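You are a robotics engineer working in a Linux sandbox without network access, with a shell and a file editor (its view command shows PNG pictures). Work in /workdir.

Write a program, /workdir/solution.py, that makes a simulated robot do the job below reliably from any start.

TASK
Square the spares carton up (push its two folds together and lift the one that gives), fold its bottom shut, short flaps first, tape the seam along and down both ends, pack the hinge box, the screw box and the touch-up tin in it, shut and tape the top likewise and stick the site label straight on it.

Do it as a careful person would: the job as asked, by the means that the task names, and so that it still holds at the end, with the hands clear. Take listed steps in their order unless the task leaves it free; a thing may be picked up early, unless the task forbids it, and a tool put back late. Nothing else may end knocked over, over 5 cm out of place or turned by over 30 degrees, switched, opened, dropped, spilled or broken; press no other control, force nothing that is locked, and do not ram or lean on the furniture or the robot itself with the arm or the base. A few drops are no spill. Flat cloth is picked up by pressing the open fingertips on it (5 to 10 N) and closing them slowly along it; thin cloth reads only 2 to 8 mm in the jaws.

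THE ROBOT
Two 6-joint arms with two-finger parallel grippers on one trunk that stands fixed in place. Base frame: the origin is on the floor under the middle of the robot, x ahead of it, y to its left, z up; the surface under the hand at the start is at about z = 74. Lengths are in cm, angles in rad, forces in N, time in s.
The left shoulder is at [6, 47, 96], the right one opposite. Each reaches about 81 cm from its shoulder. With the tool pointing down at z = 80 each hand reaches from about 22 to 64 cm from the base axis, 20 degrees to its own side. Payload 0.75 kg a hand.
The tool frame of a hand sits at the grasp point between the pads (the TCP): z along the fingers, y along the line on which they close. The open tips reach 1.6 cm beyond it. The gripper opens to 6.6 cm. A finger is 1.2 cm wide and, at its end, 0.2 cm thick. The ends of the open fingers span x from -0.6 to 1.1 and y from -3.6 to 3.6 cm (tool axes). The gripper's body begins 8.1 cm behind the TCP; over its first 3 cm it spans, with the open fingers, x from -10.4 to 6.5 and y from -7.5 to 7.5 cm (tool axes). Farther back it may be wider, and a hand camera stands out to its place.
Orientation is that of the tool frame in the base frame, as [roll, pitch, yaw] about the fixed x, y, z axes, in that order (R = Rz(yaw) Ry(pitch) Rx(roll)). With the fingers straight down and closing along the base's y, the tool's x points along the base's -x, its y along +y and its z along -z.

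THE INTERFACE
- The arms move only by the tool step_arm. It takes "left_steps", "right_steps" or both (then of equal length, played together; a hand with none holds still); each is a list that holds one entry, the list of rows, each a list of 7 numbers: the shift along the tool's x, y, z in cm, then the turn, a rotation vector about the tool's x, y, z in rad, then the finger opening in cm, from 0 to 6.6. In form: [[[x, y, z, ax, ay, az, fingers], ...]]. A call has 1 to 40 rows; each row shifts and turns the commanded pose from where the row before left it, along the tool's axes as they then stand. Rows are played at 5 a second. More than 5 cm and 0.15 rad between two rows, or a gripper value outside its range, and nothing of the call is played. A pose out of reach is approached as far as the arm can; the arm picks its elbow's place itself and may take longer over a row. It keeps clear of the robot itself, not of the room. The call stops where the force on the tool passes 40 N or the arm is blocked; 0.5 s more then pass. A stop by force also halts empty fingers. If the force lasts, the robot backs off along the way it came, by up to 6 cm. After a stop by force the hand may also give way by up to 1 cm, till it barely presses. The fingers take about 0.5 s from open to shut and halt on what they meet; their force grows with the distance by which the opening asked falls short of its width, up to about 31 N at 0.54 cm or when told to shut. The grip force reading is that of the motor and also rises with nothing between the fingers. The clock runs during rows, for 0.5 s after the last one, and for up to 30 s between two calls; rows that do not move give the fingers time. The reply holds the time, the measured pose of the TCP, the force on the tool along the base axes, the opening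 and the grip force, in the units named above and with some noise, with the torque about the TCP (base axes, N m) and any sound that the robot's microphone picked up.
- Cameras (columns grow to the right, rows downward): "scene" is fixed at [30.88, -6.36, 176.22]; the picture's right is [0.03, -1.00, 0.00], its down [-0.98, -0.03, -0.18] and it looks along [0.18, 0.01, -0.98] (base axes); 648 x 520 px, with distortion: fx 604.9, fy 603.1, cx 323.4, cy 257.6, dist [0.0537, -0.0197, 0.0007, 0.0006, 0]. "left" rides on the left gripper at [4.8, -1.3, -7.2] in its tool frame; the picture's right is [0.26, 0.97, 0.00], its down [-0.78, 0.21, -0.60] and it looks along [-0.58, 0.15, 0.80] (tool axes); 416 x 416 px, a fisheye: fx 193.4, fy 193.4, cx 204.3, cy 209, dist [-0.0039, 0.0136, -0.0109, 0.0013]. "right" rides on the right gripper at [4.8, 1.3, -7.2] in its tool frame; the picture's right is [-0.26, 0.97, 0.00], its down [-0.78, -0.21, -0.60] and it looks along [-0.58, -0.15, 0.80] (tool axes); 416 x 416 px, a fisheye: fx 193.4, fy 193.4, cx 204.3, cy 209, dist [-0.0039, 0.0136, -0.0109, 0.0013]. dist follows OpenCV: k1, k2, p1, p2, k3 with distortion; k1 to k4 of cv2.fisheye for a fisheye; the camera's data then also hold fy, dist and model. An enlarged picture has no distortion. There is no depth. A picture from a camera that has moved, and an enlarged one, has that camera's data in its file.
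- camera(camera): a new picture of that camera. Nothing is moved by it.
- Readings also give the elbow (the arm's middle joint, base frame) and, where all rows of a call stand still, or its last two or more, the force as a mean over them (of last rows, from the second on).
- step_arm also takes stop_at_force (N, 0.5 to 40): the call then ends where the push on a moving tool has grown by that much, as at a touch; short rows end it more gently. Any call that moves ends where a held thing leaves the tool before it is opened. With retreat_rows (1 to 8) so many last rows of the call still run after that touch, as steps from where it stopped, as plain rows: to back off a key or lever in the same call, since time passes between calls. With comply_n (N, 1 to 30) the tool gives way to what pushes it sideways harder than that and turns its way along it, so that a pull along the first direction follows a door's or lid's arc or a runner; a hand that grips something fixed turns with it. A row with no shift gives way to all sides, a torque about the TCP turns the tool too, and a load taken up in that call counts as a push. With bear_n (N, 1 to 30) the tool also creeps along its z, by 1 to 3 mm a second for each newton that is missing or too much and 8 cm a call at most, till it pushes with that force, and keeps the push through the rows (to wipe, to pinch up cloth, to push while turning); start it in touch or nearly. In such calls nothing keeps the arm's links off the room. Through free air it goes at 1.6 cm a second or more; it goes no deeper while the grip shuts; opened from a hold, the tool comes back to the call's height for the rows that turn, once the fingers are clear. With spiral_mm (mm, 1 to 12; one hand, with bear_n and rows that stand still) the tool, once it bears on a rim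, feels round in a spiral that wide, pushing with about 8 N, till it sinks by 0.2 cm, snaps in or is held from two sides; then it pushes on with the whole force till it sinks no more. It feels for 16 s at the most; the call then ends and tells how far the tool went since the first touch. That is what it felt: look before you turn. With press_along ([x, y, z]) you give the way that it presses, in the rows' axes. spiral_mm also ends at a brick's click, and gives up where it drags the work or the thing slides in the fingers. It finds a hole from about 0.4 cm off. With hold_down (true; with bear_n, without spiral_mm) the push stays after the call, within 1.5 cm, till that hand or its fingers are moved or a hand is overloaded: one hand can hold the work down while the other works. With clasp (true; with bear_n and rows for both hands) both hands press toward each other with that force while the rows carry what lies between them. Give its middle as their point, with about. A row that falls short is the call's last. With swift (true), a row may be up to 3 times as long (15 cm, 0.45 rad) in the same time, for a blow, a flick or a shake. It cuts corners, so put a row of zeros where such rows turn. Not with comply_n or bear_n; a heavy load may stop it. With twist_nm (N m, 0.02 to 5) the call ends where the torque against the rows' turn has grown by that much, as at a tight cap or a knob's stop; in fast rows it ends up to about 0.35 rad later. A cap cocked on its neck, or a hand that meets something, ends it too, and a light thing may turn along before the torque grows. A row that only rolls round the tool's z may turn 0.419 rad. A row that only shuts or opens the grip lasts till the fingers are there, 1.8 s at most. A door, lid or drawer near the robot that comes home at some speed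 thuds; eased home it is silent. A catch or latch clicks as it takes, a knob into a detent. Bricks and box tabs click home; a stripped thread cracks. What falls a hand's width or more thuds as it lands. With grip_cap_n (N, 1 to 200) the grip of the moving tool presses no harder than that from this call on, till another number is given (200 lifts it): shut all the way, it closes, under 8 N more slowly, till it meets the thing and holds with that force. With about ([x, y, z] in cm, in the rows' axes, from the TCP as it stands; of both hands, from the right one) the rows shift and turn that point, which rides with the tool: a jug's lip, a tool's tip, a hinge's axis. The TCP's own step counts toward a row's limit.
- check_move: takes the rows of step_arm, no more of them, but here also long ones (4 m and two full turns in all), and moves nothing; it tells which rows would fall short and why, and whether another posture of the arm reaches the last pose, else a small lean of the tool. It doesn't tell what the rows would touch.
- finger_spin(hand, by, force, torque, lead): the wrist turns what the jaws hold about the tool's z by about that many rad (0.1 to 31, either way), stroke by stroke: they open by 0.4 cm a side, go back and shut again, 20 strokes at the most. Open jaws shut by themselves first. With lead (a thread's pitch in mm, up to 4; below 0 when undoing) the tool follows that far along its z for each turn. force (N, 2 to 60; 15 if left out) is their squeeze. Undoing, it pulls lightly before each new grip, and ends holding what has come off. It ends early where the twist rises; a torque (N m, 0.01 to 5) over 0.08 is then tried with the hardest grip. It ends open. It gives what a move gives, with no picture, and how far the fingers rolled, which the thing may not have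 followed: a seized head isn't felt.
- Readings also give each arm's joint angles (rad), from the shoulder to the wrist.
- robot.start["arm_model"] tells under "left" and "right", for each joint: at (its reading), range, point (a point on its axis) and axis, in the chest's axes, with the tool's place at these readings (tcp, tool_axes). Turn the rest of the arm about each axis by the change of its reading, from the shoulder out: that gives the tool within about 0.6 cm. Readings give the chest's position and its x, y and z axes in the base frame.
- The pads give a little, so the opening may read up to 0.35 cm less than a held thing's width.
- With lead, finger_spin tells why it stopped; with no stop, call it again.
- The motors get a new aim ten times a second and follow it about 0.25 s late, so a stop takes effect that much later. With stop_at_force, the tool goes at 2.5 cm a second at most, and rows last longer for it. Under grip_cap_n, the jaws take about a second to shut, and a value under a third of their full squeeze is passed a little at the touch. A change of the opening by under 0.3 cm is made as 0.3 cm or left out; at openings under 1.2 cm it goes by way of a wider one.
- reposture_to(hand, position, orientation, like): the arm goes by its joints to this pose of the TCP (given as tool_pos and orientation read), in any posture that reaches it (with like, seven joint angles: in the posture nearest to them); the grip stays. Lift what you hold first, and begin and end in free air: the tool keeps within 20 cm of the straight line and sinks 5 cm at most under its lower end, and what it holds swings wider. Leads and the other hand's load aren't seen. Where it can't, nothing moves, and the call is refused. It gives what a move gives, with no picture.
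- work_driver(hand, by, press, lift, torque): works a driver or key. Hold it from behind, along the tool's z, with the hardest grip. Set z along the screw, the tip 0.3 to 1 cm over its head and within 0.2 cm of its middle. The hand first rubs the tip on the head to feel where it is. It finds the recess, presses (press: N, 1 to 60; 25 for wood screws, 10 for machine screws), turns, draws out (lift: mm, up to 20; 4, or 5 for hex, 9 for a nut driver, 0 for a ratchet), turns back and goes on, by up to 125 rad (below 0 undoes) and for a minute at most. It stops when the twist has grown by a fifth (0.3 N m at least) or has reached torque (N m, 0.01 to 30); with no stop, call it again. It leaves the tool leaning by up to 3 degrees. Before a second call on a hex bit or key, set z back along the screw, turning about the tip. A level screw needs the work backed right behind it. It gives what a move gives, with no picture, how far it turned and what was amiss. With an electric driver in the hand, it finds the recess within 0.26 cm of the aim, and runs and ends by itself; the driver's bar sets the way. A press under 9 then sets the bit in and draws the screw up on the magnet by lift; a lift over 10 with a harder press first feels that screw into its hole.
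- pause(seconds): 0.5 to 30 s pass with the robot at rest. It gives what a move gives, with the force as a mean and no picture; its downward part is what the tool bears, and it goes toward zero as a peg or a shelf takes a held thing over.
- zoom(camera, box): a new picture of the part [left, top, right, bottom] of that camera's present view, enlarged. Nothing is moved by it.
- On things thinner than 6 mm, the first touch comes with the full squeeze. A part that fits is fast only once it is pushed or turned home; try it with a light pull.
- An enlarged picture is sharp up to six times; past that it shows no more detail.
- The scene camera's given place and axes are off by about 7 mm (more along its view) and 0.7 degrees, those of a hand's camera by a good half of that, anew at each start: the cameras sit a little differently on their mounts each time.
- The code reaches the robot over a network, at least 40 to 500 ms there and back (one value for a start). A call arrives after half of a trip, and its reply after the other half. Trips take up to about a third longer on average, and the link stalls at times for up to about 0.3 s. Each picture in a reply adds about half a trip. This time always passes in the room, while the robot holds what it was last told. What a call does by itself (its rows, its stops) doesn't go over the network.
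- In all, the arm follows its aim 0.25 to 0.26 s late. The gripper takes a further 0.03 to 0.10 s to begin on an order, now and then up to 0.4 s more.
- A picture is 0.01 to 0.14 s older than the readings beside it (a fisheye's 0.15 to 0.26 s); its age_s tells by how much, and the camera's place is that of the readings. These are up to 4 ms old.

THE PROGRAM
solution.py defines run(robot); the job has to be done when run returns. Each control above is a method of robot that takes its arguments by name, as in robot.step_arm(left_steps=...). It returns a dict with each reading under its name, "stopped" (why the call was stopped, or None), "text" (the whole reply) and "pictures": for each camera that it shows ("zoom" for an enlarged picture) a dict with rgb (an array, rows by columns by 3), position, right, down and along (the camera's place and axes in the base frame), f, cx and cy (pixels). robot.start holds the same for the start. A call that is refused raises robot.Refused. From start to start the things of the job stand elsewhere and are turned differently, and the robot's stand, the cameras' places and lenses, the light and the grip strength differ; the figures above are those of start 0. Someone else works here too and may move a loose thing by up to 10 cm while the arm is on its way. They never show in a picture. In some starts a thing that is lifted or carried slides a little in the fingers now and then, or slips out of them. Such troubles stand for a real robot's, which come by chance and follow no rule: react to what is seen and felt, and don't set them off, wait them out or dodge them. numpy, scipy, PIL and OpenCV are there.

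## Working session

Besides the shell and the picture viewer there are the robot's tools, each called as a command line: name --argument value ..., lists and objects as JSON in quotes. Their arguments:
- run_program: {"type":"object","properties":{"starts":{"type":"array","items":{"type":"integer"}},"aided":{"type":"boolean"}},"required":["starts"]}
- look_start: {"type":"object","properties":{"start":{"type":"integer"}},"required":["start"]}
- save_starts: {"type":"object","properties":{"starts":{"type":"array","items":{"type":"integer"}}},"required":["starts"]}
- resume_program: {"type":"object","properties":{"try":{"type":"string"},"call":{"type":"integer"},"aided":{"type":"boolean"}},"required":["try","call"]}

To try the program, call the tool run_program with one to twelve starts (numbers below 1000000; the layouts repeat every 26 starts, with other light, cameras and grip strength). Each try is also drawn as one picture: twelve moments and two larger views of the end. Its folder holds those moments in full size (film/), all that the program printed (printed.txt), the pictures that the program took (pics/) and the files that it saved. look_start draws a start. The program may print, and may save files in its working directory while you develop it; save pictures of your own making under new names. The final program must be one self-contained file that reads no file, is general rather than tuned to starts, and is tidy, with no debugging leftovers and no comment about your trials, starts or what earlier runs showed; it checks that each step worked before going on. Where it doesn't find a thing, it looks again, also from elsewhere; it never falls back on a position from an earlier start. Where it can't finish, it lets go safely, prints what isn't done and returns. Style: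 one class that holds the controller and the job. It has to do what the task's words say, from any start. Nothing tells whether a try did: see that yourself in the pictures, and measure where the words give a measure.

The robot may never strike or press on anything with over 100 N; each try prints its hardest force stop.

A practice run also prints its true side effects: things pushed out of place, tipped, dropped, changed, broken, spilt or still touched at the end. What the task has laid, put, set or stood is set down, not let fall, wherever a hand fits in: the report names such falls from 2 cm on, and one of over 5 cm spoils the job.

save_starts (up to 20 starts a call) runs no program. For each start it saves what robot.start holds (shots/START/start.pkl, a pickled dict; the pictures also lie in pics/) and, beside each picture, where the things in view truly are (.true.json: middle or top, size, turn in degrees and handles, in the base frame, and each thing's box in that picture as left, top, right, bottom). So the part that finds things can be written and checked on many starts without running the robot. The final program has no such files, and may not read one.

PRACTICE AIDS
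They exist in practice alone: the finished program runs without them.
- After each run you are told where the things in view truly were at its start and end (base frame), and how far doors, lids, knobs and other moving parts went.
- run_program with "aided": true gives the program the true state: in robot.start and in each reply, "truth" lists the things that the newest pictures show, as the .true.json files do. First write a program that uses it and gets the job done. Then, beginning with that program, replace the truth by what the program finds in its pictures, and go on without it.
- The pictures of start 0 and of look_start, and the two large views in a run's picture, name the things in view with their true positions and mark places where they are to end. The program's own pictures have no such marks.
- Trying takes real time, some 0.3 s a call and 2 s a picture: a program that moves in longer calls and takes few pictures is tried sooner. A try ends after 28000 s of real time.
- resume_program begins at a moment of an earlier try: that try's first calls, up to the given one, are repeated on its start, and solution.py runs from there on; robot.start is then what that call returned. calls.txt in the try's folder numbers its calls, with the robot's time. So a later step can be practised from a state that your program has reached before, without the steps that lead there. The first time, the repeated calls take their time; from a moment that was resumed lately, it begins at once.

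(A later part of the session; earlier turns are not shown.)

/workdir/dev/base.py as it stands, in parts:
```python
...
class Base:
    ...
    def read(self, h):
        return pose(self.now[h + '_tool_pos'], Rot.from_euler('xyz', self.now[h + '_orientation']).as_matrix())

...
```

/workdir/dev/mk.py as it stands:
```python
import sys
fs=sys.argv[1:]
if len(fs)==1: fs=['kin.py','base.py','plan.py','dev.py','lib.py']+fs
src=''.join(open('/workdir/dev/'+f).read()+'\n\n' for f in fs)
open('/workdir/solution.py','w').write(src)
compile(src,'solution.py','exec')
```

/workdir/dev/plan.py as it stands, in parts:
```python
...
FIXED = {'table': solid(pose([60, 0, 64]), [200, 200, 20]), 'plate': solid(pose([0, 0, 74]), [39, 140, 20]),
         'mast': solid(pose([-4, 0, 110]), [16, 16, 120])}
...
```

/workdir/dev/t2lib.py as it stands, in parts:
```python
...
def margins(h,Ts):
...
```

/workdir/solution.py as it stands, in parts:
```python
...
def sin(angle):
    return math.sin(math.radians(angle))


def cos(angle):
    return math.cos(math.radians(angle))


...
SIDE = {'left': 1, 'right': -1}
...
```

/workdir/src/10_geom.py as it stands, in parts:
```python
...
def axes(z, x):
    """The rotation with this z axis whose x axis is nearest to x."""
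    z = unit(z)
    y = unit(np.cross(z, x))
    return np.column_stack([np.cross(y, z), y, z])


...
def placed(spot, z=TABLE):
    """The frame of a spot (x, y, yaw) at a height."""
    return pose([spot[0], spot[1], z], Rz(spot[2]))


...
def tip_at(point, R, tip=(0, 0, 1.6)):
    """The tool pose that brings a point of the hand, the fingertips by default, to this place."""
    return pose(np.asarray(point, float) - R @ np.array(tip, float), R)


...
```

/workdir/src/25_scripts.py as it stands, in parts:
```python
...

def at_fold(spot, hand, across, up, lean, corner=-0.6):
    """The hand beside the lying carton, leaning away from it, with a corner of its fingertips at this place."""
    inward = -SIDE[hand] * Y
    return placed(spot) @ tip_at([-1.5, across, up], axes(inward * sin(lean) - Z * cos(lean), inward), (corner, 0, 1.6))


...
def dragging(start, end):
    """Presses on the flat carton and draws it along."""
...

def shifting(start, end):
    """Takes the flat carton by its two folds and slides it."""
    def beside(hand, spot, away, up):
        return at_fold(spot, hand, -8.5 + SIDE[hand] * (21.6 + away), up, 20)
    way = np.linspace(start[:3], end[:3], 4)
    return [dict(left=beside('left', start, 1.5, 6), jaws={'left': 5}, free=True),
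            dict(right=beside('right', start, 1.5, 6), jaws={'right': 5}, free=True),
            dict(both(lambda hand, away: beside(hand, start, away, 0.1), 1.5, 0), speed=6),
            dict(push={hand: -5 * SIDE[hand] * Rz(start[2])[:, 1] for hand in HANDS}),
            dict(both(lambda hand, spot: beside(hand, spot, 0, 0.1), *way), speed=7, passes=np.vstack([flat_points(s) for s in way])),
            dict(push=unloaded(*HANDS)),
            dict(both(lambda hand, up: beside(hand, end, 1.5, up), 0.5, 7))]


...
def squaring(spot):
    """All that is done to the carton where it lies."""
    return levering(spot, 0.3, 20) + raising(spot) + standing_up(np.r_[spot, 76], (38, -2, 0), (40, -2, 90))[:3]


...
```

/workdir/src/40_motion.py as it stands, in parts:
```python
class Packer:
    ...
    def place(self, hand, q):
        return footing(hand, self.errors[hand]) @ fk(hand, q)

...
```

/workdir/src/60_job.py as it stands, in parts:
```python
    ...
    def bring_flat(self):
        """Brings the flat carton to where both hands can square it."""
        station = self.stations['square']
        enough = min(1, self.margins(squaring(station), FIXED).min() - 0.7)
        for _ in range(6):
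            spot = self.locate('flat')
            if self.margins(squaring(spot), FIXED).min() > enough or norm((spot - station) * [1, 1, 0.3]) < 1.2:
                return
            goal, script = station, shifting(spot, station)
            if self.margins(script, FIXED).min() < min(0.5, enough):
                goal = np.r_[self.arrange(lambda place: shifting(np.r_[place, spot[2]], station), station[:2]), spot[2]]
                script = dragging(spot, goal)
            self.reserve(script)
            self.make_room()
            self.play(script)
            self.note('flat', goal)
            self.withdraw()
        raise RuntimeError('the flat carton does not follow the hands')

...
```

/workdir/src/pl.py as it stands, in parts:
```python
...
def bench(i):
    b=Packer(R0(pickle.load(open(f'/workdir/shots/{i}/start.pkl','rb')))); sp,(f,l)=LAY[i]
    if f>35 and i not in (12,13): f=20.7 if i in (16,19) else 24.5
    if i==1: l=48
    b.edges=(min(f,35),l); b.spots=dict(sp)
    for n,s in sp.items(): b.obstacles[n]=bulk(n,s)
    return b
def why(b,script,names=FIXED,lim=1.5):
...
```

```bash
cd /workdir/src; cat dev_overlay.py x_job.py pl.py mk.py vz.py fake.py; cat /tmp/p4.py /tmp/p5.py; cat ../last.sh; ls ../runs | tail -5
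```

```text
# ================================================================ development overlay
import os, pickle, sys, time
np.set_printoptions(precision=2, suppress=True, linewidth=220)


def log(*a):
    with open('log.txt', 'a') as f:
        print(*a, file=f)


class Dev(Packer):
    TRACE = ()

    def __init__(self, robot, state=None):
        self.calls, self.things, self.stage = 0, {}, ''
        if state:
            self.robot = robot
            self.__dict__.update(pickle.load(open(state, 'rb')))
        else:
            super().__init__(robot)
            self.truths(robot.start)

    def save(self, name):
        d = {k: v for k, v in self.__dict__.items() if k not in ('robot', 'script')}
        d['now'] = {k: v for k, v in self.now.items() if k != 'pictures'}
        pickle.dump(d, open(name + '.pkl', 'wb'))
        log(f'== {name} call {self.calls} t {self.now["time"]:.0f}')

    def truths(self, r):
        for t in r.get('truth', []):
            self.things[t['name'].replace('spares carton ', '')] = dict(t, call=self.calls)

    def where(self):
        f, out = sys._getframe(2), []
        while f:
            if f.f_code.co_name not in ('call', 'move', 'travel', 'grip', 'relax', 'where', 'run', 'look', 'wrapped', 'play', 'withdraw', '<module>', '<lambda>') and 'solution' in f.f_code.co_filename:
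                out.append(f'{f.f_code.co_name}:{f.f_lineno}')
            f = f.f_back
        return out[0] if out else ''

    def call(self, name, **k):
        self.calls += 1
        r = super().call(name, **k)
        self.truths(r)
        if name in ('camera', 'zoom'):
            for cam, p in r['pictures'].items():
                os.makedirs('dump', exist_ok=True)
                pickle.dump(dict(pic=p, src=k['camera'], now={a: v for a, v in self.now.items() if a != 'pictures'}, things=self.things, errors=self.errors,
                                 grey=self.grey, spots=self.spots, where=self.where(), calls=self.calls), open(f'dump/{self.calls:04d}_{k["camera"]}.pkl', 'wb'))
        else:
            extra = [l for l in r['text'].split('\n') if l and not l.startswith(('left_', 'right_', 'time', 'chest', 'left joints', 'right joints', 'stops so far'))]
            if extra:
                log('  NOTE', self.calls, ' | '.join(extra)[:230])
        return r

    def play(self, script):
        self.script = script
        super().play(script)

    def move(self, left=None, right=None, **k):
        try:
            super().move(left, right, **k)
        finally:
            out = [f'[{self.calls}] {self.where()}']
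            for h, g in zip(HANDS, (left, right)):
                if g is not None or h in (k.get('jaws') or {}) or h in (k.get('push') or {}):
                    M = self.tool(h)
                    out.append(f"{h[0].upper()} p{M[:3, 3].round(1)} e{(M[:3, 3] - self.aim(h)[:3, 3]).round(1)} F{np.round(self.now[h + '_force'])} w{self.width(h)}")
            log(*out)
        if self.where().split(':')[0] in self.TRACE:
            self.snap()

    def true_spot(self, name):
        T = self.things
        if name in RIM and 'inside' in T:
            t = T['inside']; f = 'bottom' if name == 'inverted' else 'top'
            return np.array([*t['top'][:2], self.spots[name][2] + wrap(t['yaw'] - self.spots[name][2], 180), T['left wall']['now']]
                            + [T.get(f'{w} {f} flap', {}).get('now', np.nan) for w in ('left', 'right', 'front', 'back')])
        k, dy = {'flat': ('spares carton', 90), 'lying': ('spares carton', 90), 'hinge box': ('hinge box', 0), 'screw box': ('screw box', 90), 'tin': ('touch-up tin', 0),
                 'gun': ('red tape gun', 0), 'label': ('site label', 90)}.get(name, (None, 0))
        if k in T:
            return np.array([*T[k]['centre'][:2], wrap(T[k]['yaw'] + dy)] + ([T['left wall']['now']] if name == 'lying' else []), float)

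    def fit(self, views, spots, reaches, calibrate=False):
        r = super().fit(views, spots, reaches, calibrate)
        self.share = r[1]
        return r

    def find(self, name, views, *a, **k):
        before = self.spots[name]
        ok = super().find(name, views, *a, **k); t = self.true_spot(name)
        log(f'  find {name} {"" if ok else "FAILED"} share {self.share[name]:.2f} {self.spots[name].round(1)} true {None if t is None else t.round(1)}')
        return ok

    def stage_(self, name, *a):
        log(f'#### {name} {a} t={self.now["time"]:.0f} cpu={time.process_time():.0f}')
        getattr(self, name)(*a)
        self.angles(); self.save('_'.join([name, *[x.split()[0] for x in a if isinstance(x, str)]]))

    def snap(self, size=56):
        p = self.robot.start['pictures']['scene'] if 'scene0' not in self.__dict__ else self.scene0
        t = self.things['inside']['top']
        d = np.array([t[0], t[1], 86]) - p['position']; z = d @ p['along']
        u, v, r = p['cx'] + p['f'] * (d @ p['right']) / z, p['cy'] + p['f'] * (d @ p['down']) / z, size / 2 * p['f'] / z
        self.call('zoom', camera='scene', box=[int(b) for b in (max(0, u - r * 1.24), max(0, v - r), min(647, u + r * 1.24), min(519, v + r))])
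        self.angles()

    def angles(self):
        ab = lambda n: ''.join(w[0] for w in n.split())
        new = {n: t for n, t in self.things.items() if t['call'] == self.calls}
        s = ' '.join(f"{ab(n)}={t['now']:.0f}" for n, t in sorted(new.items(), key=lambda x: x[0].split()[::-1]) if 'now' in t)
        for n, t in new.items():
            if n in ('spares carton', 'inside'):
                s += f" | {n[:6]} {t.get('centre', t.get('top'))} y{t.get('yaw')} t{t.get('tilt')}"
        log('       T', s)


STAGES = [('survey',), ('plan',), ('make_room',), ('square_up',), ('stand_up',), ('fold_shorts', 'inverted'), ('carry', 'inverted', 'shut'), ('fold_longs', 'inverted'),
          ('tape', 'inverted'), ('turn_over',), ('carry', 'upright', 'crease'), ('pack', 'hinge box'), ('pack', 'screw box'), ('pack', 'tin'),
          ('fold_shorts', 'upright'), ('carry', 'upright', 'shut'), ('fold_longs', 'upright'), ('tape', 'upright'), ('stick_label',)]


def run(robot):
    import traceback
    b = Dev(robot, STATE)
    try:
        for name, *a in STAGES[FIRST:LAST]:
            if name == 'carry':
                log('#### carry', a); b.carry(a[0], b.stations[a[1], a[0]]); b.angles(); b.save('carry_' + '_'.join(a))
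            else:
                b.stage_(name, *a)
            if name == 'plan': log(b.edges, b.stations)
    except Exception as e:
        log('FAILED', repr(e), [(t.name, t.lineno) for t in traceback.extract_tb(e.__traceback__)][1:])
        b.call('camera', camera='scene'); b.angles()


STATE, FIRST, LAST = None, 0, 5
exec(open('/workdir/src/vz.py').read())
LAY=pickle.load(open('/workdir/layouts.pkl','rb'))
def bench(i):
    b=Packer(R0(pickle.load(open(f'/workdir/shots/{i}/start.pkl','rb')))); sp,(f,l)=LAY[i]
    if f>35 and i not in (12,13): f=20.7 if i in (16,19) else 24.5
    if i==1: l=48
    b.edges=(min(f,35),l); b.spots=dict(sp)
    for n,s in sp.items(): b.obstacles[n]=bulk(n,s)
    return b
def why(b,script,names=FIXED,lim=1.5):
    out={}
    def put(k,v):
        if v<lim: out[k]=min(out.get(k,9),round(float(v),1))
    post,_,_=b.trace(script)
    for h in HANDS:
        q=None; jaw=b.jaw[h]; load=b.load[h]
        for n,st in enumerate(script):
            jaw=st.get('jaws',{}).get(h,jaw); ps=st.get(h,[])
            for T in [ps] if isinstance(ps,np.ndarray) else ps:
                load=st.get('load',load); T=inv(footing(h,b.errors[h]))@T
                if st.get('free') or q is None:
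                    q=post[n] if norm(b.place(h,post[n])[:3,3]-(footing(h,b.errors[h])@T)[:3,3])<2 else ik(h,T)[0]
                    sg=np.sign(q[4])
                q,r=ik_near(h,T,q); put(f'{h[0]}{n}reach',r+.3); m=q-b.errors[h][:6]; d=np.minimum(m-LIMITS[:,0],LIMITS[:,1]-m)
                put(f'{h[0]}{n}j{d.argmin()+1}',25*d.min()); put(f'{h[0]}{n}sing',sg*20*q[4]-3)
                B=b.balls(h,q,jaw,load)
                for o in names:
                    if o in b.obstacles: g=gaps(B,b.obstacles[o]); put(f'{h[0]}{n}{o}#{g.argmin()}',g.min())
    for n,st in enumerate(script):
        if 'passes' in st:
            for o in names:
                if o in b.obstacles: put(f'c{n}{o}',gap(np.column_stack([st['passes'],0*st['passes'][:,0]]),b.obstacles[o]))
        if 'rests' in st: put(f'rest{n}',st['rests'][:,0].min()-b.edges[0]+3.5)
    return ' '.join(f'{k}={v}' for k,v in out.items())
"""mk.py [x_file]: no argument builds the final program; with one, the development build."""
import sys,glob,os
os.chdir(os.path.dirname(os.path.abspath(__file__)))
fs=sorted(glob.glob('[1-8]*.py'))+(['dev_overlay.py',sys.argv[1]] if len(sys.argv)>1 else ['90_run.py'])
src=''.join(open(f).read() for f in fs)
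compile(src,'solution.py','exec'); open('/workdir/solution.py','w').write(src)
import sys,glob,pickle,os,time
os.chdir('/workdir/src')
exec(''.join(open(f).read() for f in sorted(glob.glob('[1-8]*.py'))))
np.set_printoptions(precision=2, suppress=True, linewidth=220)
STARTS=[31,45,47,49,37,38,42,32,35,28,46,41]
def dumps(s,run='059'): return [pickle.load(open(f,'rb')) for f in sorted(glob.glob(f'/workdir/runs/{run}_start{s}/dump/*.pkl'))]
def show(ims,cols,name='/tmp/a.png'):
    H=max(i.shape[0] for i in ims); W=max(i.shape[1] for i in ims)
    ims=[i if i.ndim==3 else np.dstack([i]*3) for i in ims]
    ims=[np.pad(np.clip(i,0,255).astype(np.uint8),((0,H-i.shape[0]+2),(0,W-i.shape[1]+2),(0,0))) for i in ims]
    while len(ims)%cols: ims.append(ims[0]*0)
    cv2.imwrite(name,np.vstack([np.hstack(ims[i:i+cols]) for i in range(0,len(ims),cols)])[...,::-1])
class R0:
    def __init__(s,now): s.start=now
def setup(ds):
    b=Packer(R0(ds[0]['now'])); vs=[]
    for d in ds:
        b.now=d['now']; vs.append(b.view(d['src'],d['pic']))
    return b,vs
def truths(things):
    o={}
    for n,k,dy in (('flat','spares carton',90),('hinge box','hinge box',0),('screw box','screw box',90),('tin','touch-up tin',0),('gun','red tape gun',0),('label','site label',90)):
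        if k in things: t=things[k]; o[n]=np.array([*t['centre'][:2],wrap(t['yaw']+dy)],float)
    return o
def draw(b,v,spots,reach=0.4,scale=1,crop=None):
    im=cv2.resize(v['picture']['rgb'],None,fx=scale,fy=scale,interpolation=cv2.INTER_CUBIC); eye=b.eye(v)
    for n,s in spots.items():
        parts=shape(n,s); i,l,f,nn,c=outline(v,eye,parts,reach)
        if len(i):
            for p,q in zip(project(v['picture'],eye,placed_points(parts,i,l)),f):
                cv2.circle(im,tuple(int(round(a)) for a in (q+.5)*scale-.5),0 if scale<2 else 1,(255,0,255),-1); cv2.circle(im,tuple(int(round(a)) for a in (p+.5)*scale-.5),0 if scale<2 else 1,(0,255,0),-1)
    return im
"""Stand-in robot that follows every command exactly (reach check only)."""
import sys,os,runpy,pickle,re,json,glob,numpy as np
def load():
    os.makedirs('/tmp/dry',exist_ok=True); os.chdir('/tmp/dry')
    if os.path.exists('log.txt'): os.remove('log.txt')
    G={'__name__':'solution'}; exec(compile(open('/workdir/solution.py').read(),'solution.py','exec'),G); return G
def truth(i):
    out={}
    for f in glob.glob(f'/workdir/shots/{i}/pics/*.true.json'):
        d=json.load(open(f))
        for t in (d if isinstance(d,list) else d.get('things',d)): out[t['name']]=t
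    return list(out.values())
class Fake:
    class Refused(Exception): pass
    def __init__(s,G,now,sent=None,truth=()):
        s.G=G; s.now=now; s.truth=list(truth); Rot=G['Rotation']
        s.T=dict(sent) if sent else {h:G['pose'](now[h+'_tool_pos'],G['DOWN']) for h in G['HANDS']}
        s.q={h:np.delete(now[h+'_joint angles'],2) for h in s.T}; s.w={h:now[h+'_gripper_width'] for h in s.T}; s.t=0; s.start=s.reply(); s.low={}
    def reply(s):
        r=dict(s.now,stopped=None,text='',truth=s.truth,time=s.t); r.setdefault('pictures',{})
        for h,T in s.T.items():
            r[h+'_tool_pos']=T[:3,3]; r[h+'_orientation']=s.G['Rotation'].from_matrix(T[:3,:3]).as_euler('xyz'); r[h+'_joint angles']=np.insert(s.q[h],2,0); r[h+'_gripper_width']=s.w[h]
        return r
    def step_arm(s,**k):
        G=s.G; n=0
        for h in s.T:
            rows=k.get(h+'_steps',[[]])[0]; n=max(n,len(rows))
            for row in rows:
                s.T[h]=s.T[h]@G['pose'](row[:3],G['rotation'](row[3:6])); s.q[h],sp=G['ik_near'](h,s.T[h],s.q[h]); s.w[h]=row[6]
                L=G['LIMITS']; m=min((s.q[h]-L[:,0]).min(),(L[:,1]-s.q[h]).min())
                s.low[h]=np.minimum(s.low.get(h,[99,99,99]),[sp,m,abs(s.q[h][4])])
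        s.t+=n/5+0.5
        return s.reply()
    def reposture_to(s,hand,position,orientation,like):
        s.T[hand]=s.G['pose'](position,s.G['Rotation'].from_euler('xyz',orientation).as_matrix()); s.q[hand]=np.delete(like,2); return s.reply()
    def __getattr__(s,n): return lambda **k: dict(s.reply(),pictures={})
if __name__=='__main__':
    import time
    G=load()
    for i in map(int,sys.argv[1:]):
        f=Fake(G,pickle.load(open(f'/workdir/shots/{i}/start.pkl','rb')),truth=truth(i)); t=time.time()
        try: G['run'](f); print(i,'ok',round(f.t),'s, cpu',round(time.time()-t),f.low)
        except Exception as e:
            import traceback; print(i,'FAIL',[(t.name,t.lineno) for t in traceback.extract_tb(e.__traceback__)][1:],repr(e))
exec(open('/workdir/src/pl.py').read())
for i in map(int,sys.argv[1:]):
    b=bench(i); b.obstacles['carton']=b.obstacles.pop('flat'); t=time.time(); b.plan(); o=f'{i} '+' '.join(str(v.round(0).astype(int)) for v in b.stations.values())
    S=b.stations['square']; spot=b.spots['flat']
    o+=f' sq {b.margins(squaring(S),FIXED).min():.1f} here {b.margins(squaring(spot),FIXED).min():.1f} shift {b.margins(shifting(spot,S),FIXED).min():.1f} |'
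    b.reserve(shifting(spot,S))
    for _ in range(4):
        cr=[n for n in GOODS if gap(b.zone,b.obstacles[n])<1.5]
        if not cr: break
        n=max(cr,key=lambda n:min(1,b.best_hold(n,(0,18))[1])); (hold,draw),m=b.best_hold(n,(0,18)); del b.obstacles[n]
        sp=b.parking(n,hold); b.note(n,sp); o+=f' {n[:3]} {m:.1f}{"d" if draw.any() else ""} {sp.round(0).astype(int)} {gap(b.zone,b.obstacles[n]):.1f}'
    del b.obstacles['carton']
    o+=' | pack '
    for n in GOODS: o+=f' {b.best_hold(n,(19,))[1]:.1f}'; del b.obstacles[n]
    print(o.replace('  ',' '),round(time.time()-t),flush=True)
exec(open('/workdir/src/pl.py').read())
for i in map(int,sys.argv[1:]):
    b=bench(i); b.obstacles['carton']=b.obstacles.pop('flat'); spot=b.spots['flat']
    S=b.arrange(squaring,(44.5,np.clip(spot[1],-14,-6),0))
    print(i,spot.round(0),S.round(0),'SQ',why(b,squaring(S),lim=.3),'SHIFT',why(b,shifting(spot,S),lim=.5))
#!/bin/bash
# usage: last.sh [cols scale first count] : log of newest run + montage /tmp/a.png
d=$(ls -dt /workdir/runs/* | head -1); echo $d
cut -c1-${W:-200} $d/log.txt | tail -${5:-60}; grep -A12 Traceback $d/printed.txt
python3 /workdir/mont.py /tmp/a.png ${1:-4} ${2:-0.7} $(ls $d/pics/*.png | grep -v '/000_' | tail -n +${3:-1} | head -${4:-12})
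059_start42
059_start45
059_start46
059_start47
059_start49
```

```bash
cd /workdir/src; sed -i 's/^STATE, FIRST, LAST = .*/STATE, FIRST, LAST = None, 0, 19/' x_job.py; python3 mk.py x_job.py; nproc; python3 /tmp/p5.py 0 1 2 3 4 5 6 7 8 9 10 11 12 2>&1 | cut -c1-250
```

```text
2
0 [ 50. -12.   0.] [ 45. -12.  -7.] SQ  SHIFT r2gun#4=-1.9 r4gun#4=-1.4
1 [45. -2.  0.] [43.  1. -2.] SQ l9label#10=0.3 r17plate#18=0.2 c12label=-0.0 SHIFT r2gun#4=-1.2 r4gun#4=0.2
2 [ 36. -10.   8.] [43. -4. -4.] SQ l9label#10=0.2 r17plate#18=-0.2 SHIFT r2gun#4=-1.9 r4gun#4=-1.7
3 [ 42.  -7. -12.] [45. -9. -7.] SQ  SHIFT 
4 [ 44. -11.  15.] [ 44. -10.  -5.] SQ  SHIFT r2gun#4=-1.9 r4gun#4=-1.9
5 [ 37. -19.   2.] [ 43. -15.  -2.] SQ r17plate#18=0.3 SHIFT 
6 [ 39. -19.  27.] [ 45. -15.  -8.] SQ  SHIFT l0j4=-1.8 l2j4=-1.8 l4j4=-10.0 l6j4=-10.3 r2gun#9=-1.0 r4gun#9=0.3
7 [ 48. -14.  -9.] [43. -9. -2.] SQ r17plate#18=0.2 c12label=-0.0 SHIFT l2label#15=0.0 l2j2=-0.9 l4j2=-0.9 l4label#15=0.0 r2gun#4=-1.9 r4gun#4=-1.0
8 [45. -9. 19.] [ 41. -11.  -8.] SQ r17plate#18=-1.9 SHIFT r2gun#9=-1.9 r4gun#9=-1.9 r4gun#4=-1.9 c4leaflet=-0.4 c4gun=0.4
9 [ 43.  -4. -16.] [ 43. -20.   3.] SQ c5gun=-1.2 SHIFT l2label#15=0.0 l4label#15=0.0 r2gun#4=-0.7 r4gun#4=-0.1 r4gun#3=-3.4 r4gun#2=-3.9 c4gun=-1.2
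10 [ 45. -12.   0.] [43. -9. -4.] SQ l9label#10=-0.1 r17plate#18=-0.2 c12label=-0.5 SHIFT r2gun#4=-1.9 r4gun#4=-1.0
11 [ 44. -16. -12.] [ 44. -15.   4.] SQ  SHIFT l2j2=0.4 l4j2=0.4
12 [ 55. -20.  -1.] [ 44. -19.   3.] SQ  SHIFT l0reach=-4.9 l0j2=-2.1 l2reach=-5.8 l2j2=-4.3 l4reach=-5.8 l4j2=-4.4
```

```bash
cd /workdir/src; python3 - <<'E'
import re
s=open('25_scripts.py').read()
s=s.replace('''def at_fold(spot, hand, across, up, lean, corner=-0.6):
    """The hand beside the lying carton, leaning away from it, with a corner of its fingertips at this place."""
    inward = -SIDE[hand] * Y
    return placed(spot) @ tip_at([-1.5, across, up], axes(inward * sin(lean) - Z * cos(lean), inward), (corner, 0, 1.6))
''','''def at_fold(spot, hand, across, up, lean, corner=-0.6, facing=1):
    """The hand beside the lying carton, leaning away from it, with a corner of its fingertips at this place."""
    inward = -SIDE[hand] * Y
    R = axes(inward * sin(lean) - Z * cos(lean), facing * inward)
    return placed(spot) @ tip_at([-1.5, across, up], R, (facing * corner, 0, 1.6))
''')
s=s.replace('''def shifting(start, end):
    """Takes the flat carton by its two folds and slides it."""
    def beside(hand, spot, away, up):
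        return at_fold(spot, hand, -8.5 + SIDE[hand] * (21.6 + away), up, 20)
''','''def shifting(start, end, lean=20, facing=1):
    """Takes the flat carton by its two folds and slides it; lean and facing are the left hand's."""
    def beside(hand, spot, away, up):
        style = (lean, -0.6, facing) if hand == 'left' else (3, -0.6, -1)
        return at_fold(spot, hand, -8.5 + SIDE[hand] * (21.6 + away), up, *style)
''')
open('25_scripts.py','w').write(s)
s=open('45_planning.py').read()
s=s.replace("((0, 0), (-2, -2), (0, -3), (-1, 2))","((0, 0), (-2, -2), (0, -3), (-1, 2), (0, 4))")
open('45_planning.py','w').write(s)
E
cat > /tmp/p5.py <<'E'
exec(open('/workdir/src/pl.py').read())
for i in map(int,sys.argv[1:]):
    b=bench(i); b.obstacles['carton']=b.obstacles.pop('flat'); spot=b.spots['flat']
    S=b.arrange(squaring,(44.5,np.clip(spot[1],-14,-6),0))
    o,m=b.choose(lambda *a:shifting(spot,S,*a),[(20,1),(20,-1),(8,-1),(8,1),(35,1),(35,-1)],FIXED)
    print(i,spot.round(0),S.round(0),'SQ',why(b,squaring(S),lim=.3),'SHIFT',o,why(b,shifting(spot,S,*o),lim=.5))
E
(python3 /tmp/p5.py 0 1 2 3 4 5 6 7 8 9 10 11 12 >/tmp/o1 2>&1 &  python3 /tmp/p5.py 13 14 15 16 17 18 19 20 21 22 23 24 25 > /tmp/o2 2>&1; wait); cat /tmp/o1 /tmp/o2 | cut -c1-250
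```

```text
0 [ 50. -12.   0.] [ 45. -12.  -7.] SQ  SHIFT (20, 1) 
1 [45. -2.  0.] [43.  1. -2.] SQ l9label#10=0.3 r17plate#18=0.2 c12label=-0.0 SHIFT (20, 1) 
2 [ 36. -10.   8.] [43. -4. -4.] SQ l9label#10=0.2 r17plate#18=-0.2 SHIFT (20, 1) 
3 [ 42.  -7. -12.] [45. -9. -7.] SQ  SHIFT (20, 1) 
4 [ 44. -11.  15.] [ 44. -10.  -5.] SQ  SHIFT (20, 1) r1gun#5=0.4 r2gun#8=-1.2 r2gun#9=0.2 r4gun#9=0.2
5 [ 37. -19.   2.] [ 43. -15.  -2.] SQ r17plate#18=0.3 SHIFT (20, 1) 
6 [ 39. -19.  27.] [ 45. -15.  -8.] SQ  SHIFT (20, -1) 
7 [ 48. -14.  -9.] [ 43. -10.  -2.] SQ r17plate#18=0.2 c12label=-0.0 SHIFT (20, 1) l2label#15=0.0 l2j2=-0.9 l4j2=-0.9 l4label#15=0.0
8 [45. -9. 19.] [ 41. -11.  -8.] SQ r17plate#18=-1.9 SHIFT (20, 1) r2gun#4=0.3 c4leaflet=-0.4 c4gun=0.4
9 [ 43.  -4. -16.] [ 43. -20.   3.] SQ c5gun=-1.2 SHIFT (20, 1) l2label#15=0.0 l4label#15=0.0 r4gun#8=-2.2 r4gun#7=-4.0 r4gun#4=-1.2 r6gun#9=-0.5 c4gun=-1.2
10 [ 45. -12.   0.] [43. -9. -4.] SQ l9label#10=-0.1 r17plate#18=-0.2 c12label=-0.5 SHIFT (20, -1) 
11 [ 44. -16. -12.] [ 44. -15.   4.] SQ  SHIFT (35, 1) 
12 [ 55. -20.  -1.] [ 44. -19.   3.] SQ  SHIFT (35, 1) l0reach=-1.5 l0j2=-3.0 l2reach=-2.5 l2j2=-5.3 l2label#9=-0.8 l4reach=-2.5 l4j2=-5.3 l4label#9=0.1
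13 [ 46. -10.  14.] [ 46. -13. -11.] SQ  SHIFT (20, 1) r2gun#9=-1.1 r4gun#9=-0.6 c4gun=-1.2
14 [44. -7. -1.] [43. -9. -2.] SQ l9label#10=0.2 c12label=-0.0 SHIFT (20, 1) 
15 [47. -8.  5.] [ 46.  -6. -14.] SQ  SHIFT (20, 1) r1gun#5=0.1 r2gun#8=-1.3 r4gun#8=-0.5 r4gun#9=0.4
16 [ 33. -15.  37.] [ 43. -12.  -4.] SQ l9label#10=0.2 r3gun#15=-0.4 r4gun#4=0.2 r5gun#15=0.3 r17plate#18=0.2 c12label=-0.0 SHIFT (20, -1) l0plate#8=-0.9 l2plate#17=-3.7 l4plate#17=-2.8 c4plate=-4.8
17 [ 44. -12.  -4.] [ 45. -13.  -9.] SQ  SHIFT (20, 1) 
18 [ 41. -12.  36.] [45. -7. -7.] SQ  SHIFT (20, -1) 
19 [ 37. -19. -16.] [ 41. -19.  -7.] SQ l9label#15=0.2 l11label#15=-0.4 l17plate#18=-0.3 r3gun#4=0.3 r5gun#4=0.1 r17plate#17=-1.9 SHIFT (20, 1) r6gun#9=0.1 c4plate=-3.4 c4gun=0.1
20 [50. -6.  0.] [ 45. -10.  -1.] SQ  SHIFT (20, 1) 
21 [ 45. -16.   0.] [ 43. -18.  -8.] SQ r17plate#18=-0.8 SHIFT (20, 1) 
22 [41. -4.  4.] [43.  2. -2.] SQ l9label#10=0.1 r17plate#18=0.0 c12label=-0.0 SHIFT (20, 1) r2gun#9=-0.0
23 [ 52. -27. -36.] [ 42. -19.   6.] SQ l17plate#18=-1.3 c12label=-1.5 SHIFT (35, 1) l0reach=-19.1 l0j2=-3.2 l0label#8=0.0 l2reach=-19.3 l2j2=-5.0 l2label#9=-3.2 l4reach=-19.3 l4j2=-5.2 l4label#9=-2.6 l4label#15=-1.8
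24 [46. -7. 11.] [44. -8. -0.] SQ  SHIFT (20, 1) 
25 [ 52. -18.   6.] [ 45. -13.   0.] SQ  SHIFT (35, 1) 
```

```bash
cd /workdir/src; python3 - <<'E'
s=open('60_job.py').read()
s=s.replace('''            goal, script = station, shifting(spot, station)
            if self.margins(script, FIXED).min() < min(0.5, enough):
                goal = np.r_[self.arrange(lambda place: shifting(np.r_[place, spot[2]], station), station[:2]), spot[2]]
                script = dragging(spot, goal)
''','''            style = self.choose(lambda *style: shifting(spot, station, *style), itertools.product((20, 35, 8), (1, -1)), FIXED)[0]
            goal, script = station, shifting(spot, station, *style)
            if min(self.trace(script)[1]) < 0.8 or self.margins(script, ('label', 'gun')).min() < -1.4:
                goal = np.r_[self.arrange(lambda place: shifting(np.r_[place, spot[2]], station, *style), station[:2]), spot[2]]
                script = dragging(spot, goal)
''')
open('60_job.py','w').write(s)
E
python3 mk.py x_job.py
```

```text
(no output)
```

run_program --starts '[26,29,30,43]' --aided true

```text
start 26: the program ran to its end; ended at 113 s after 52 calls; force stops 0; side effects: none; picture: runs/060_start26/film.png
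truly, at the start (base frame, cm): spares carton middle [50.0, -11.5, 74.2], turned -90.0 degrees; hinge box middle [45.9, 22.0, 75.8], turned -91.0 degrees; spares carton inside top [45.5, -11.5, 82.8], turned -90.0 degrees; screw box middle [46.3, 9.3, 75.9], turned -115.0 degrees; touch-up tin middle [33.6, 8.6, 76.0], turned -113.0 degrees; site label middle [60.5, 13.0, 81.5], turned -90.0 degrees; spares carton back bottom flap middle [40.6, -28.5, 75.2], turned to 0.0 degrees (shut 90.0, open 0.0); spares carton back wall middle [50.0, -28.5, 75.2], turned to 178.0 degrees (shut 90.0, open 0.0); spares carton front bottom flap middle [40.6, -11.5, 74.2], turned to 0.0 degrees (shut 90.0, open 0.0); spares carton left bottom flap middle [41.0, -8.0, 74.9], turned to 0.0 degrees (shut 90.0, open 0.0); spares carton left wall middle [50.0, -8.0, 74.9], turned to 2.0 degrees (shut 90.0, open 0.0); spares carton back top flap middle [59.4, -28.5, 75.2], turned to 0.0 degrees (shut 90.0, open 0.0); spares carton front top flap middle [59.4, -11.5, 74.2], turned to 0.0 degrees (shut 90.0, open 0.0); spares carton left top flap middle [59.0, -8.0, 74.9], turned to 0.0 degrees (shut 90.0, open 0.0); label feeder middle [63.1, 13.0, 77.7], turned -90.0 degrees; red tape gun middle [50.9, -53.3, 76.9], turned 5.0 degrees
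truly, at the end (base frame, cm): spares carton middle [50.0, -11.5, 74.2], turned -90.0 degrees; hinge box middle [45.9, 22.0, 75.8], turned -91.0 degrees; spares carton inside top [45.5, -11.5, 82.8], turned -90.0 degrees; screw box middle [46.3, 9.3, 75.9], turned -115.0 degrees; touch-up tin middle [33.6, 8.6, 76.0], turned -113.0 degrees; site label middle [60.5, 13.0, 81.5], turned -90.0 degrees; spares carton back bottom flap middle [40.6, -28.5, 75.2], turned to 0.0 degrees (shut 90.0, open 0.0); red tape gun middle [50.9, -53.3, 76.9], turned 5.0 degrees; spares carton back wall middle [50.0, -28.5, 75.2], turned to 178.0 degrees (shut 90.0, open 0.0)
truly, parts that move: spares carton back bottom flap turns from 90 (shut) to 0 (open) degrees: 0 at the start, 0 to 0 on the way, 0 at the end; spares carton back wall turns from 90 (shut) to 0 (open) degrees: 178 at the start, 178 to 178 on the way, 178 at the end; spares carton front bottom flap turns from 90 (shut) to 0 (open) degrees: 0 at the start, 0 to 0 on the way, 0 at the end; spares carton left bottom flap turns from 90 (shut) to 0 (open) degrees: 0 at the start, 0 to 0 on the way, 0 at the end; spares carton left wall turns from 90 (shut) to 0 (open) degrees: 2 at the start, 2 to 2 on the way, 2 at the end; spares carton back top flap turns from 90 (shut) to 0 (open) degrees: 0 at the start, 0 to 0 on the way, 0 at the end; spares carton front top flap turns from 90 (shut) to 0 (open) degrees: 0 at the start, 0 to 0 on the way, 0 at the end; spares carton left top flap turns from 90 (shut) to 0 (open) degrees: 0 at the start, 0 to 0 on the way, 0 at the end

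start 29: the program ran to its end; ended at 108 s after 51 calls; force stops 0; side effects: none; picture: runs/060_start29/film.png
truly, at the start (base frame, cm): spares carton middle [42.2, -6.6, 74.2], turned -102.0 degrees; hinge box middle [42.3, 26.4, 75.8], turned -65.0 degrees; spares carton inside top [37.9, -5.7, 82.8], turned -102.0 degrees; screw box middle [38.9, 41.5, 75.9], turned 171.0 degrees; touch-up tin middle [30.3, 20.3, 76.0], turned 22.0 degrees; site label middle [56.5, 17.7, 81.5], turned -104.0 degrees; spares carton left bottom flap middle [34.2, -1.3, 74.9], turned to 0.0 degrees (shut 90.0, open 0.0); spares carton front bottom flap middle [33.1, -4.7, 74.2], turned to 0.0 degrees (shut 90.0, open 0.0); spares carton left wall middle [43.0, -3.2, 74.9], turned to 2.0 degrees (shut 90.0, open 0.0); spares carton left top flap middle [51.8, -5.0, 74.9], turned to 0.0 degrees (shut 90.0, open 0.0); spares carton back bottom flap middle [29.6, -21.3, 75.2], turned to 0.0 degrees (shut 90.0, open 0.0); spares carton front top flap middle [51.4, -8.5, 74.2], turned to 0.0 degrees (shut 90.0, open 0.0); spares carton back wall middle [38.8, -23.2, 75.2], turned to 178.0 degrees (shut 90.0, open 0.0); label feeder middle [59.0, 17.1, 77.7], turned -104.0 degrees; spares carton right bottom flap middle [29.2, -24.8, 74.5], turned to -0.0 degrees (shut 90.0, open 0.0); spares carton right wall middle [38.0, -26.7, 74.5], turned to 2.0 degrees (shut 90.0, open 0.0)
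truly, at the end (base frame, cm): spares carton middle [42.2, -6.6, 74.2], turned -102.0 degrees; hinge box middle [42.3, 26.4, 75.8], turned -65.0 degrees; spares carton inside top [37.9, -5.7, 82.8], turned -102.0 degrees; screw box middle [38.9, 41.5, 75.9], turned 171.0 degrees; touch-up tin middle [30.3, 20.3, 76.0], turned 22.0 degrees; site label middle [56.5, 17.7, 81.5], turned -104.0 degrees; red tape gun middle [46.8, -47.6, 76.9], turned -12.0 degrees; spares carton right wall middle [38.0, -26.7, 74.5], turned to 2.0 degrees (shut 90.0, open 0.0); spares carton right bottom flap middle [29.2, -24.8, 74.5], turned to -0.0 degrees (shut 90.0, open 0.0); spares carton back wall middle [38.8, -23.2, 75.2], turned to 178.0 degrees (shut 90.0, open 0.0); spares carton back bottom flap middle [29.6, -21.3, 75.2], turned to 0.0 degrees (shut 90.0, open 0.0); spares carton right top flap middle [46.8, -28.5, 74.5], turned to -0.0 degrees (shut 90.0, open 0.0); spares carton back top flap middle [47.9, -25.1, 75.2], turned to 0.0 degrees (shut 90.0, open 0.0)
truly, parts that move: spares carton left bottom flap turns from 90 (shut) to 0 (open) degrees: 0 at the start, 0 to 0 on the way, 0 at the end; spares carton front bottom flap turns from 90 (shut) to 0 (open) degrees: 0 at the start, 0 to 0 on the way, 0 at the end; spares carton left wall turns from 90 (shut) to 0 (open) degrees: 2 at the start, 2 to 2 on the way, 2 at the end; spares carton left top flap turns from 90 (shut) to 0 (open) degrees: 0 at the start, 0 to 0 on the way, 0 at the end; spares carton back bottom flap turns from 90 (shut) to 0 (open) degrees: 0 at the start, 0 to 0 on the way, 0 at the end; spares carton front top flap turns from 90 (shut) to 0 (open) degrees: 0 at the start, 0 to 0 on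 the way, 0 at the end; spares carton back wall turns from 90 (shut) to 0 (open) degrees: 178 at the start, 178 to 178 on the way, 178 at the end; spares carton right bottom flap turns from 90 (shut) to 0 (open) degrees: -0 at the start, -0 to -0 on the way, -0 at the end

start 30: the program ran to its end; ended at 111 s after 52 calls; force stops 0; side effects: none; picture: runs/060_start30/film.png
truly, at the start (base frame, cm): spares carton middle [43.7, -11.3, 74.2], turned -75.0 degrees; hinge box middle [44.7, 18.5, 75.8], turned -83.0 degrees; spares carton inside top [39.4, -12.5, 82.8], turned -75.0 degrees; screw box middle [32.5, 13.8, 75.9], turned -46.0 degrees; touch-up tin middle [32.6, 22.9, 76.0], turned 87.0 degrees; site label middle [58.8, 15.2, 81.5], turned -97.0 degrees; spares carton left bottom flap middle [34.1, -10.3, 74.9], turned to 0.0 degrees (shut 90.0, open 0.0); spares carton front bottom flap middle [34.6, -13.8, 74.2], turned to 0.0 degrees (shut 90.0, open 0.0); spares carton left wall middle [42.7, -7.9, 74.9], turned to 2.0 degrees (shut 90.0, open 0.0); spares carton left top flap middle [51.4, -5.5, 74.9], turned to 0.0 degrees (shut 90.0, open 0.0); spares carton front top flap middle [52.7, -8.8, 74.2], turned to 0.0 degrees (shut 90.0, open 0.0); spares carton back bottom flap middle [39.1, -30.1, 75.2], turned to 0.0 degrees (shut 90.0, open 0.0); spares carton back wall middle [48.2, -27.7, 75.2], turned to 178.0 degrees (shut 90.0, open 0.0); spares carton back top flap middle [57.2, -25.2, 75.2], turned to 0.0 degrees (shut 90.0, open 0.0); label feeder middle [61.4, 14.9, 77.7], turned -97.0 degrees
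truly, at the end (base frame, cm): spares carton middle [43.7, -11.3, 74.2], turned -75.0 degrees; hinge box middle [44.7, 18.5, 75.8], turned -83.0 degrees; spares carton inside top [39.4, -12.5, 82.8], turned -75.0 degrees; screw box middle [32.5, 13.8, 75.9], turned -46.0 degrees; touch-up tin middle [32.6, 22.9, 76.0], turned 87.0 degrees; site label middle [58.8, 15.2, 81.5], turned -97.0 degrees; spares carton back bottom flap middle [39.1, -30.1, 75.2], turned to 0.0 degrees (shut 90.0, open 0.0); spares carton back wall middle [48.2, -27.7, 75.2], turned to 178.0 degrees (shut 90.0, open 0.0); red tape gun middle [57.5, -47.0, 76.9], turned 7.0 degrees
truly, parts that move: spares carton left bottom flap turns from 90 (shut) to 0 (open) degrees: 0 at the start, 0 to 0 on the way, 0 at the end; spares carton front bottom flap turns from 90 (shut) to 0 (open) degrees: 0 at the start, 0 to 0 on the way, 0 at the end; spares carton left wall turns from 90 (shut) to 0 (open) degrees: 2 at the start, 2 to 2 on the way, 2 at the end; spares carton left top flap turns from 90 (shut) to 0 (open) degrees: 0 at the start, 0 to 0 on the way, 0 at the end; spares carton front top flap turns from 90 (shut) to 0 (open) degrees: 0 at the start, 0 to 0 on the way, 0 at the end; spares carton back bottom flap turns from 90 (shut) to 0 (open) degrees: 0 at the start, 0 to 0 on the way, 0 at the end; spares carton back wall turns from 90 (shut) to 0 (open) degrees: 178 at the start, 178 to 178 on the way, 178 at the end; spares carton back top flap turns from 90 (shut) to 0 (open) degrees: 0 at the start, 0 to 0 on the way, 0 at the end

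start 43: the program ran to its end; ended at 112 s after 52 calls; force stops 0; side effects: none; picture: runs/060_start43/film.png
truly, at the start (base frame, cm): hinge box middle [43.3, 11.3, 75.8], turned 74.0 degrees; spares carton inside top [40.0, -12.2, 82.8], turned -94.0 degrees; screw box middle [32.2, 7.8, 75.9], turned -57.0 degrees; touch-up tin middle [45.8, 25.7, 76.0], turned -175.0 degrees; site label middle [60.0, 12.0, 81.5], turned -99.0 degrees; spares carton left bottom flap middle [35.7, -8.4, 74.9], turned to 0.0 degrees (shut 90.0, open 0.0); spares carton front bottom flap middle [35.1, -11.9, 74.2], turned to 0.0 degrees (shut 90.0, open 0.0); spares carton left wall middle [44.6, -8.9, 74.9], turned to 2.0 degrees (shut 90.0, open 0.0); spares carton back bottom flap middle [34.0, -28.8, 75.2], turned to 0.0 degrees (shut 90.0, open 0.0); spares carton back wall middle [43.4, -29.4, 75.2], turned to 178.0 degrees (shut 90.0, open 0.0); spares carton left top flap middle [53.6, -9.5, 74.9], turned to 0.0 degrees (shut 90.0, open 0.0); spares carton front top flap middle [53.8, -13.0, 74.2], turned to 0.0 degrees (shut 90.0, open 0.0); spares carton back top flap middle [52.8, -30.0, 75.2], turned to 0.0 degrees (shut 90.0, open 0.0); label feeder middle [62.5, 11.6, 77.7], turned -99.0 degrees
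truly, at the end (base frame, cm): spares carton middle [44.4, -12.4, 74.2], turned -94.0 degrees; hinge box middle [43.3, 11.3, 75.8], turned 74.0 degrees; spares carton inside top [40.0, -12.2, 82.8], turned -94.0 degrees; screw box middle [32.2, 7.8, 75.9], turned -57.0 degrees; touch-up tin middle [45.8, 25.7, 76.0], turned -175.0 degrees; site label middle [60.0, 12.0, 81.5], turned -99.0 degrees; spares carton back bottom flap middle [34.0, -28.8, 75.2], turned to 0.0 degrees (shut 90.0, open 0.0); spares carton back wall middle [43.4, -29.4, 75.2], turned to 178.0 degrees (shut 90.0, open 0.0); red tape gun middle [42.5, -58.3, 76.9], turned 6.0 degrees; spares carton back top flap middle [52.8, -30.0, 75.2], turned to 0.0 degrees (shut 90.0, open 0.0)
truly, parts that move: spares carton left bottom flap turns from 90 (shut) to 0 (open) degrees: 0 at the start, 0 to 0 on the way, 0 at the end; spares carton front bottom flap turns from 90 (shut) to 0 (open) degrees: 0 at the start, 0 to 0 on the way, 0 at the end; spares carton left wall turns from 90 (shut) to 0 (open) degrees: 2 at the start, 2 to 2 on the way, 2 at the end; spares carton back bottom flap turns from 90 (shut) to 0 (open) degrees: 0 at the start, 0 to 0 on the way, 0 at the end; spares carton back wall turns from 90 (shut) to 0 (open) degrees: 178 at the start, 178 to 178 on the way, 178 at the end; spares carton left top flap turns from 90 (shut) to 0 (open) degrees: 0 at the start, 0 to 0 on the way, 0 at the end; spares carton front top flap turns from 90 (shut) to 0 (open) degrees: 0 at the start, 0 to 0 on the way, 0 at the end; spares carton back top flap turns from 90 (shut) to 0 (open) degrees: 0 at the start, 0 to 0 on the way, 0 at the end
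```

```bash
cd /workdir/runs; for d in 060_*; do echo $d; grep -v '^\[' $d/log.txt | cut -c1-220; done
```

```text
060_start26
#### survey () t=0 cpu=1
  find flat  share 1.00 [ 51.3 -10.3   0.5] true [ 50.  -11.5   0. ]
  find flat  share 1.00 [ 51.3 -10.3   0.6] true [ 50.  -11.5   0. ]
  find label  share 0.73 [60.6 13.5  0.5] true [60.5 13.   0. ]
FAILED ValueError('need at least one array to concatenate') [('stage_', 1667), ('survey', 1342), ('find', 1661), ('find', 1267), ('fit', 1655), ('fit', 1225), ('outline', 771)]
       T bbf=0 rbf=-0 bw=178 | spares [50.0, -11.5, 74.2] y-90.0 t0 | inside [45.5, -11.5, 82.8] y-90.0 tNone
060_start29
#### survey () t=0 cpu=1
  find flat  share 0.75 [ 42.7  -6.4 -11.7] true [ 42.2  -6.6 -12. ]
  find flat  share 0.72 [ 42.7  -6.4 -11.7] true [ 42.2  -6.6 -12. ]
  find label  share 0.68 [ 56.2  18.6 -13.3] true [ 56.5  17.7 -14. ]
FAILED ValueError('need at least one array to concatenate') [('stage_', 1667), ('survey', 1342), ('find', 1661), ('find', 1267), ('fit', 1655), ('fit', 1225), ('outline', 771)]
       T bbf=0 rbf=-0 btf=0 rtf=-0 bw=178 rw=2 | spares [42.2, -6.6, 74.2] y-102.0 t0
060_start30
#### survey () t=0 cpu=1
  find flat  share 0.85 [ 44.3 -10.8  15.1] true [ 43.7 -11.3  15. ]
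  find flat  share 0.81 [ 44.3 -10.9  15.1] true [ 43.7 -11.3  15. ]
  find label  share 0.67 [59.3 15.4 -6.2] true [58.8 15.2 -7. ]
FAILED ValueError('need at least one array to concatenate') [('stage_', 1667), ('survey', 1342), ('find', 1661), ('find', 1267), ('fit', 1655), ('fit', 1225), ('outline', 771)]
       T bbf=0 rbf=-0 bw=178 | spares [43.7, -11.3, 74.2] y-75.0 t0 | inside [39.4, -12.5, 82.8] y-75.0 tNone
060_start43
#### survey () t=0 cpu=1
  find flat  share 0.95 [ 43.7 -12.8  -3.9] true None
  find flat  share 0.96 [ 43.7 -12.8  -3.9] true [ 44.4 -12.4  -4. ]
  find label  share 0.67 [60.2 11.7 -9. ] true [60. 12. -9.]
FAILED ValueError('need at least one array to concatenate') [('stage_', 1667), ('survey', 1342), ('find', 1661), ('find', 1267), ('fit', 1655), ('fit', 1225), ('outline', 771)]
       T bbf=0 rbf=-0 btf=0 bw=178 rw=2 | inside [40.0, -12.2, 82.8] y-94.0 tNone | spares [44.4, -12.4, 74.2] y-94.0 t0
```

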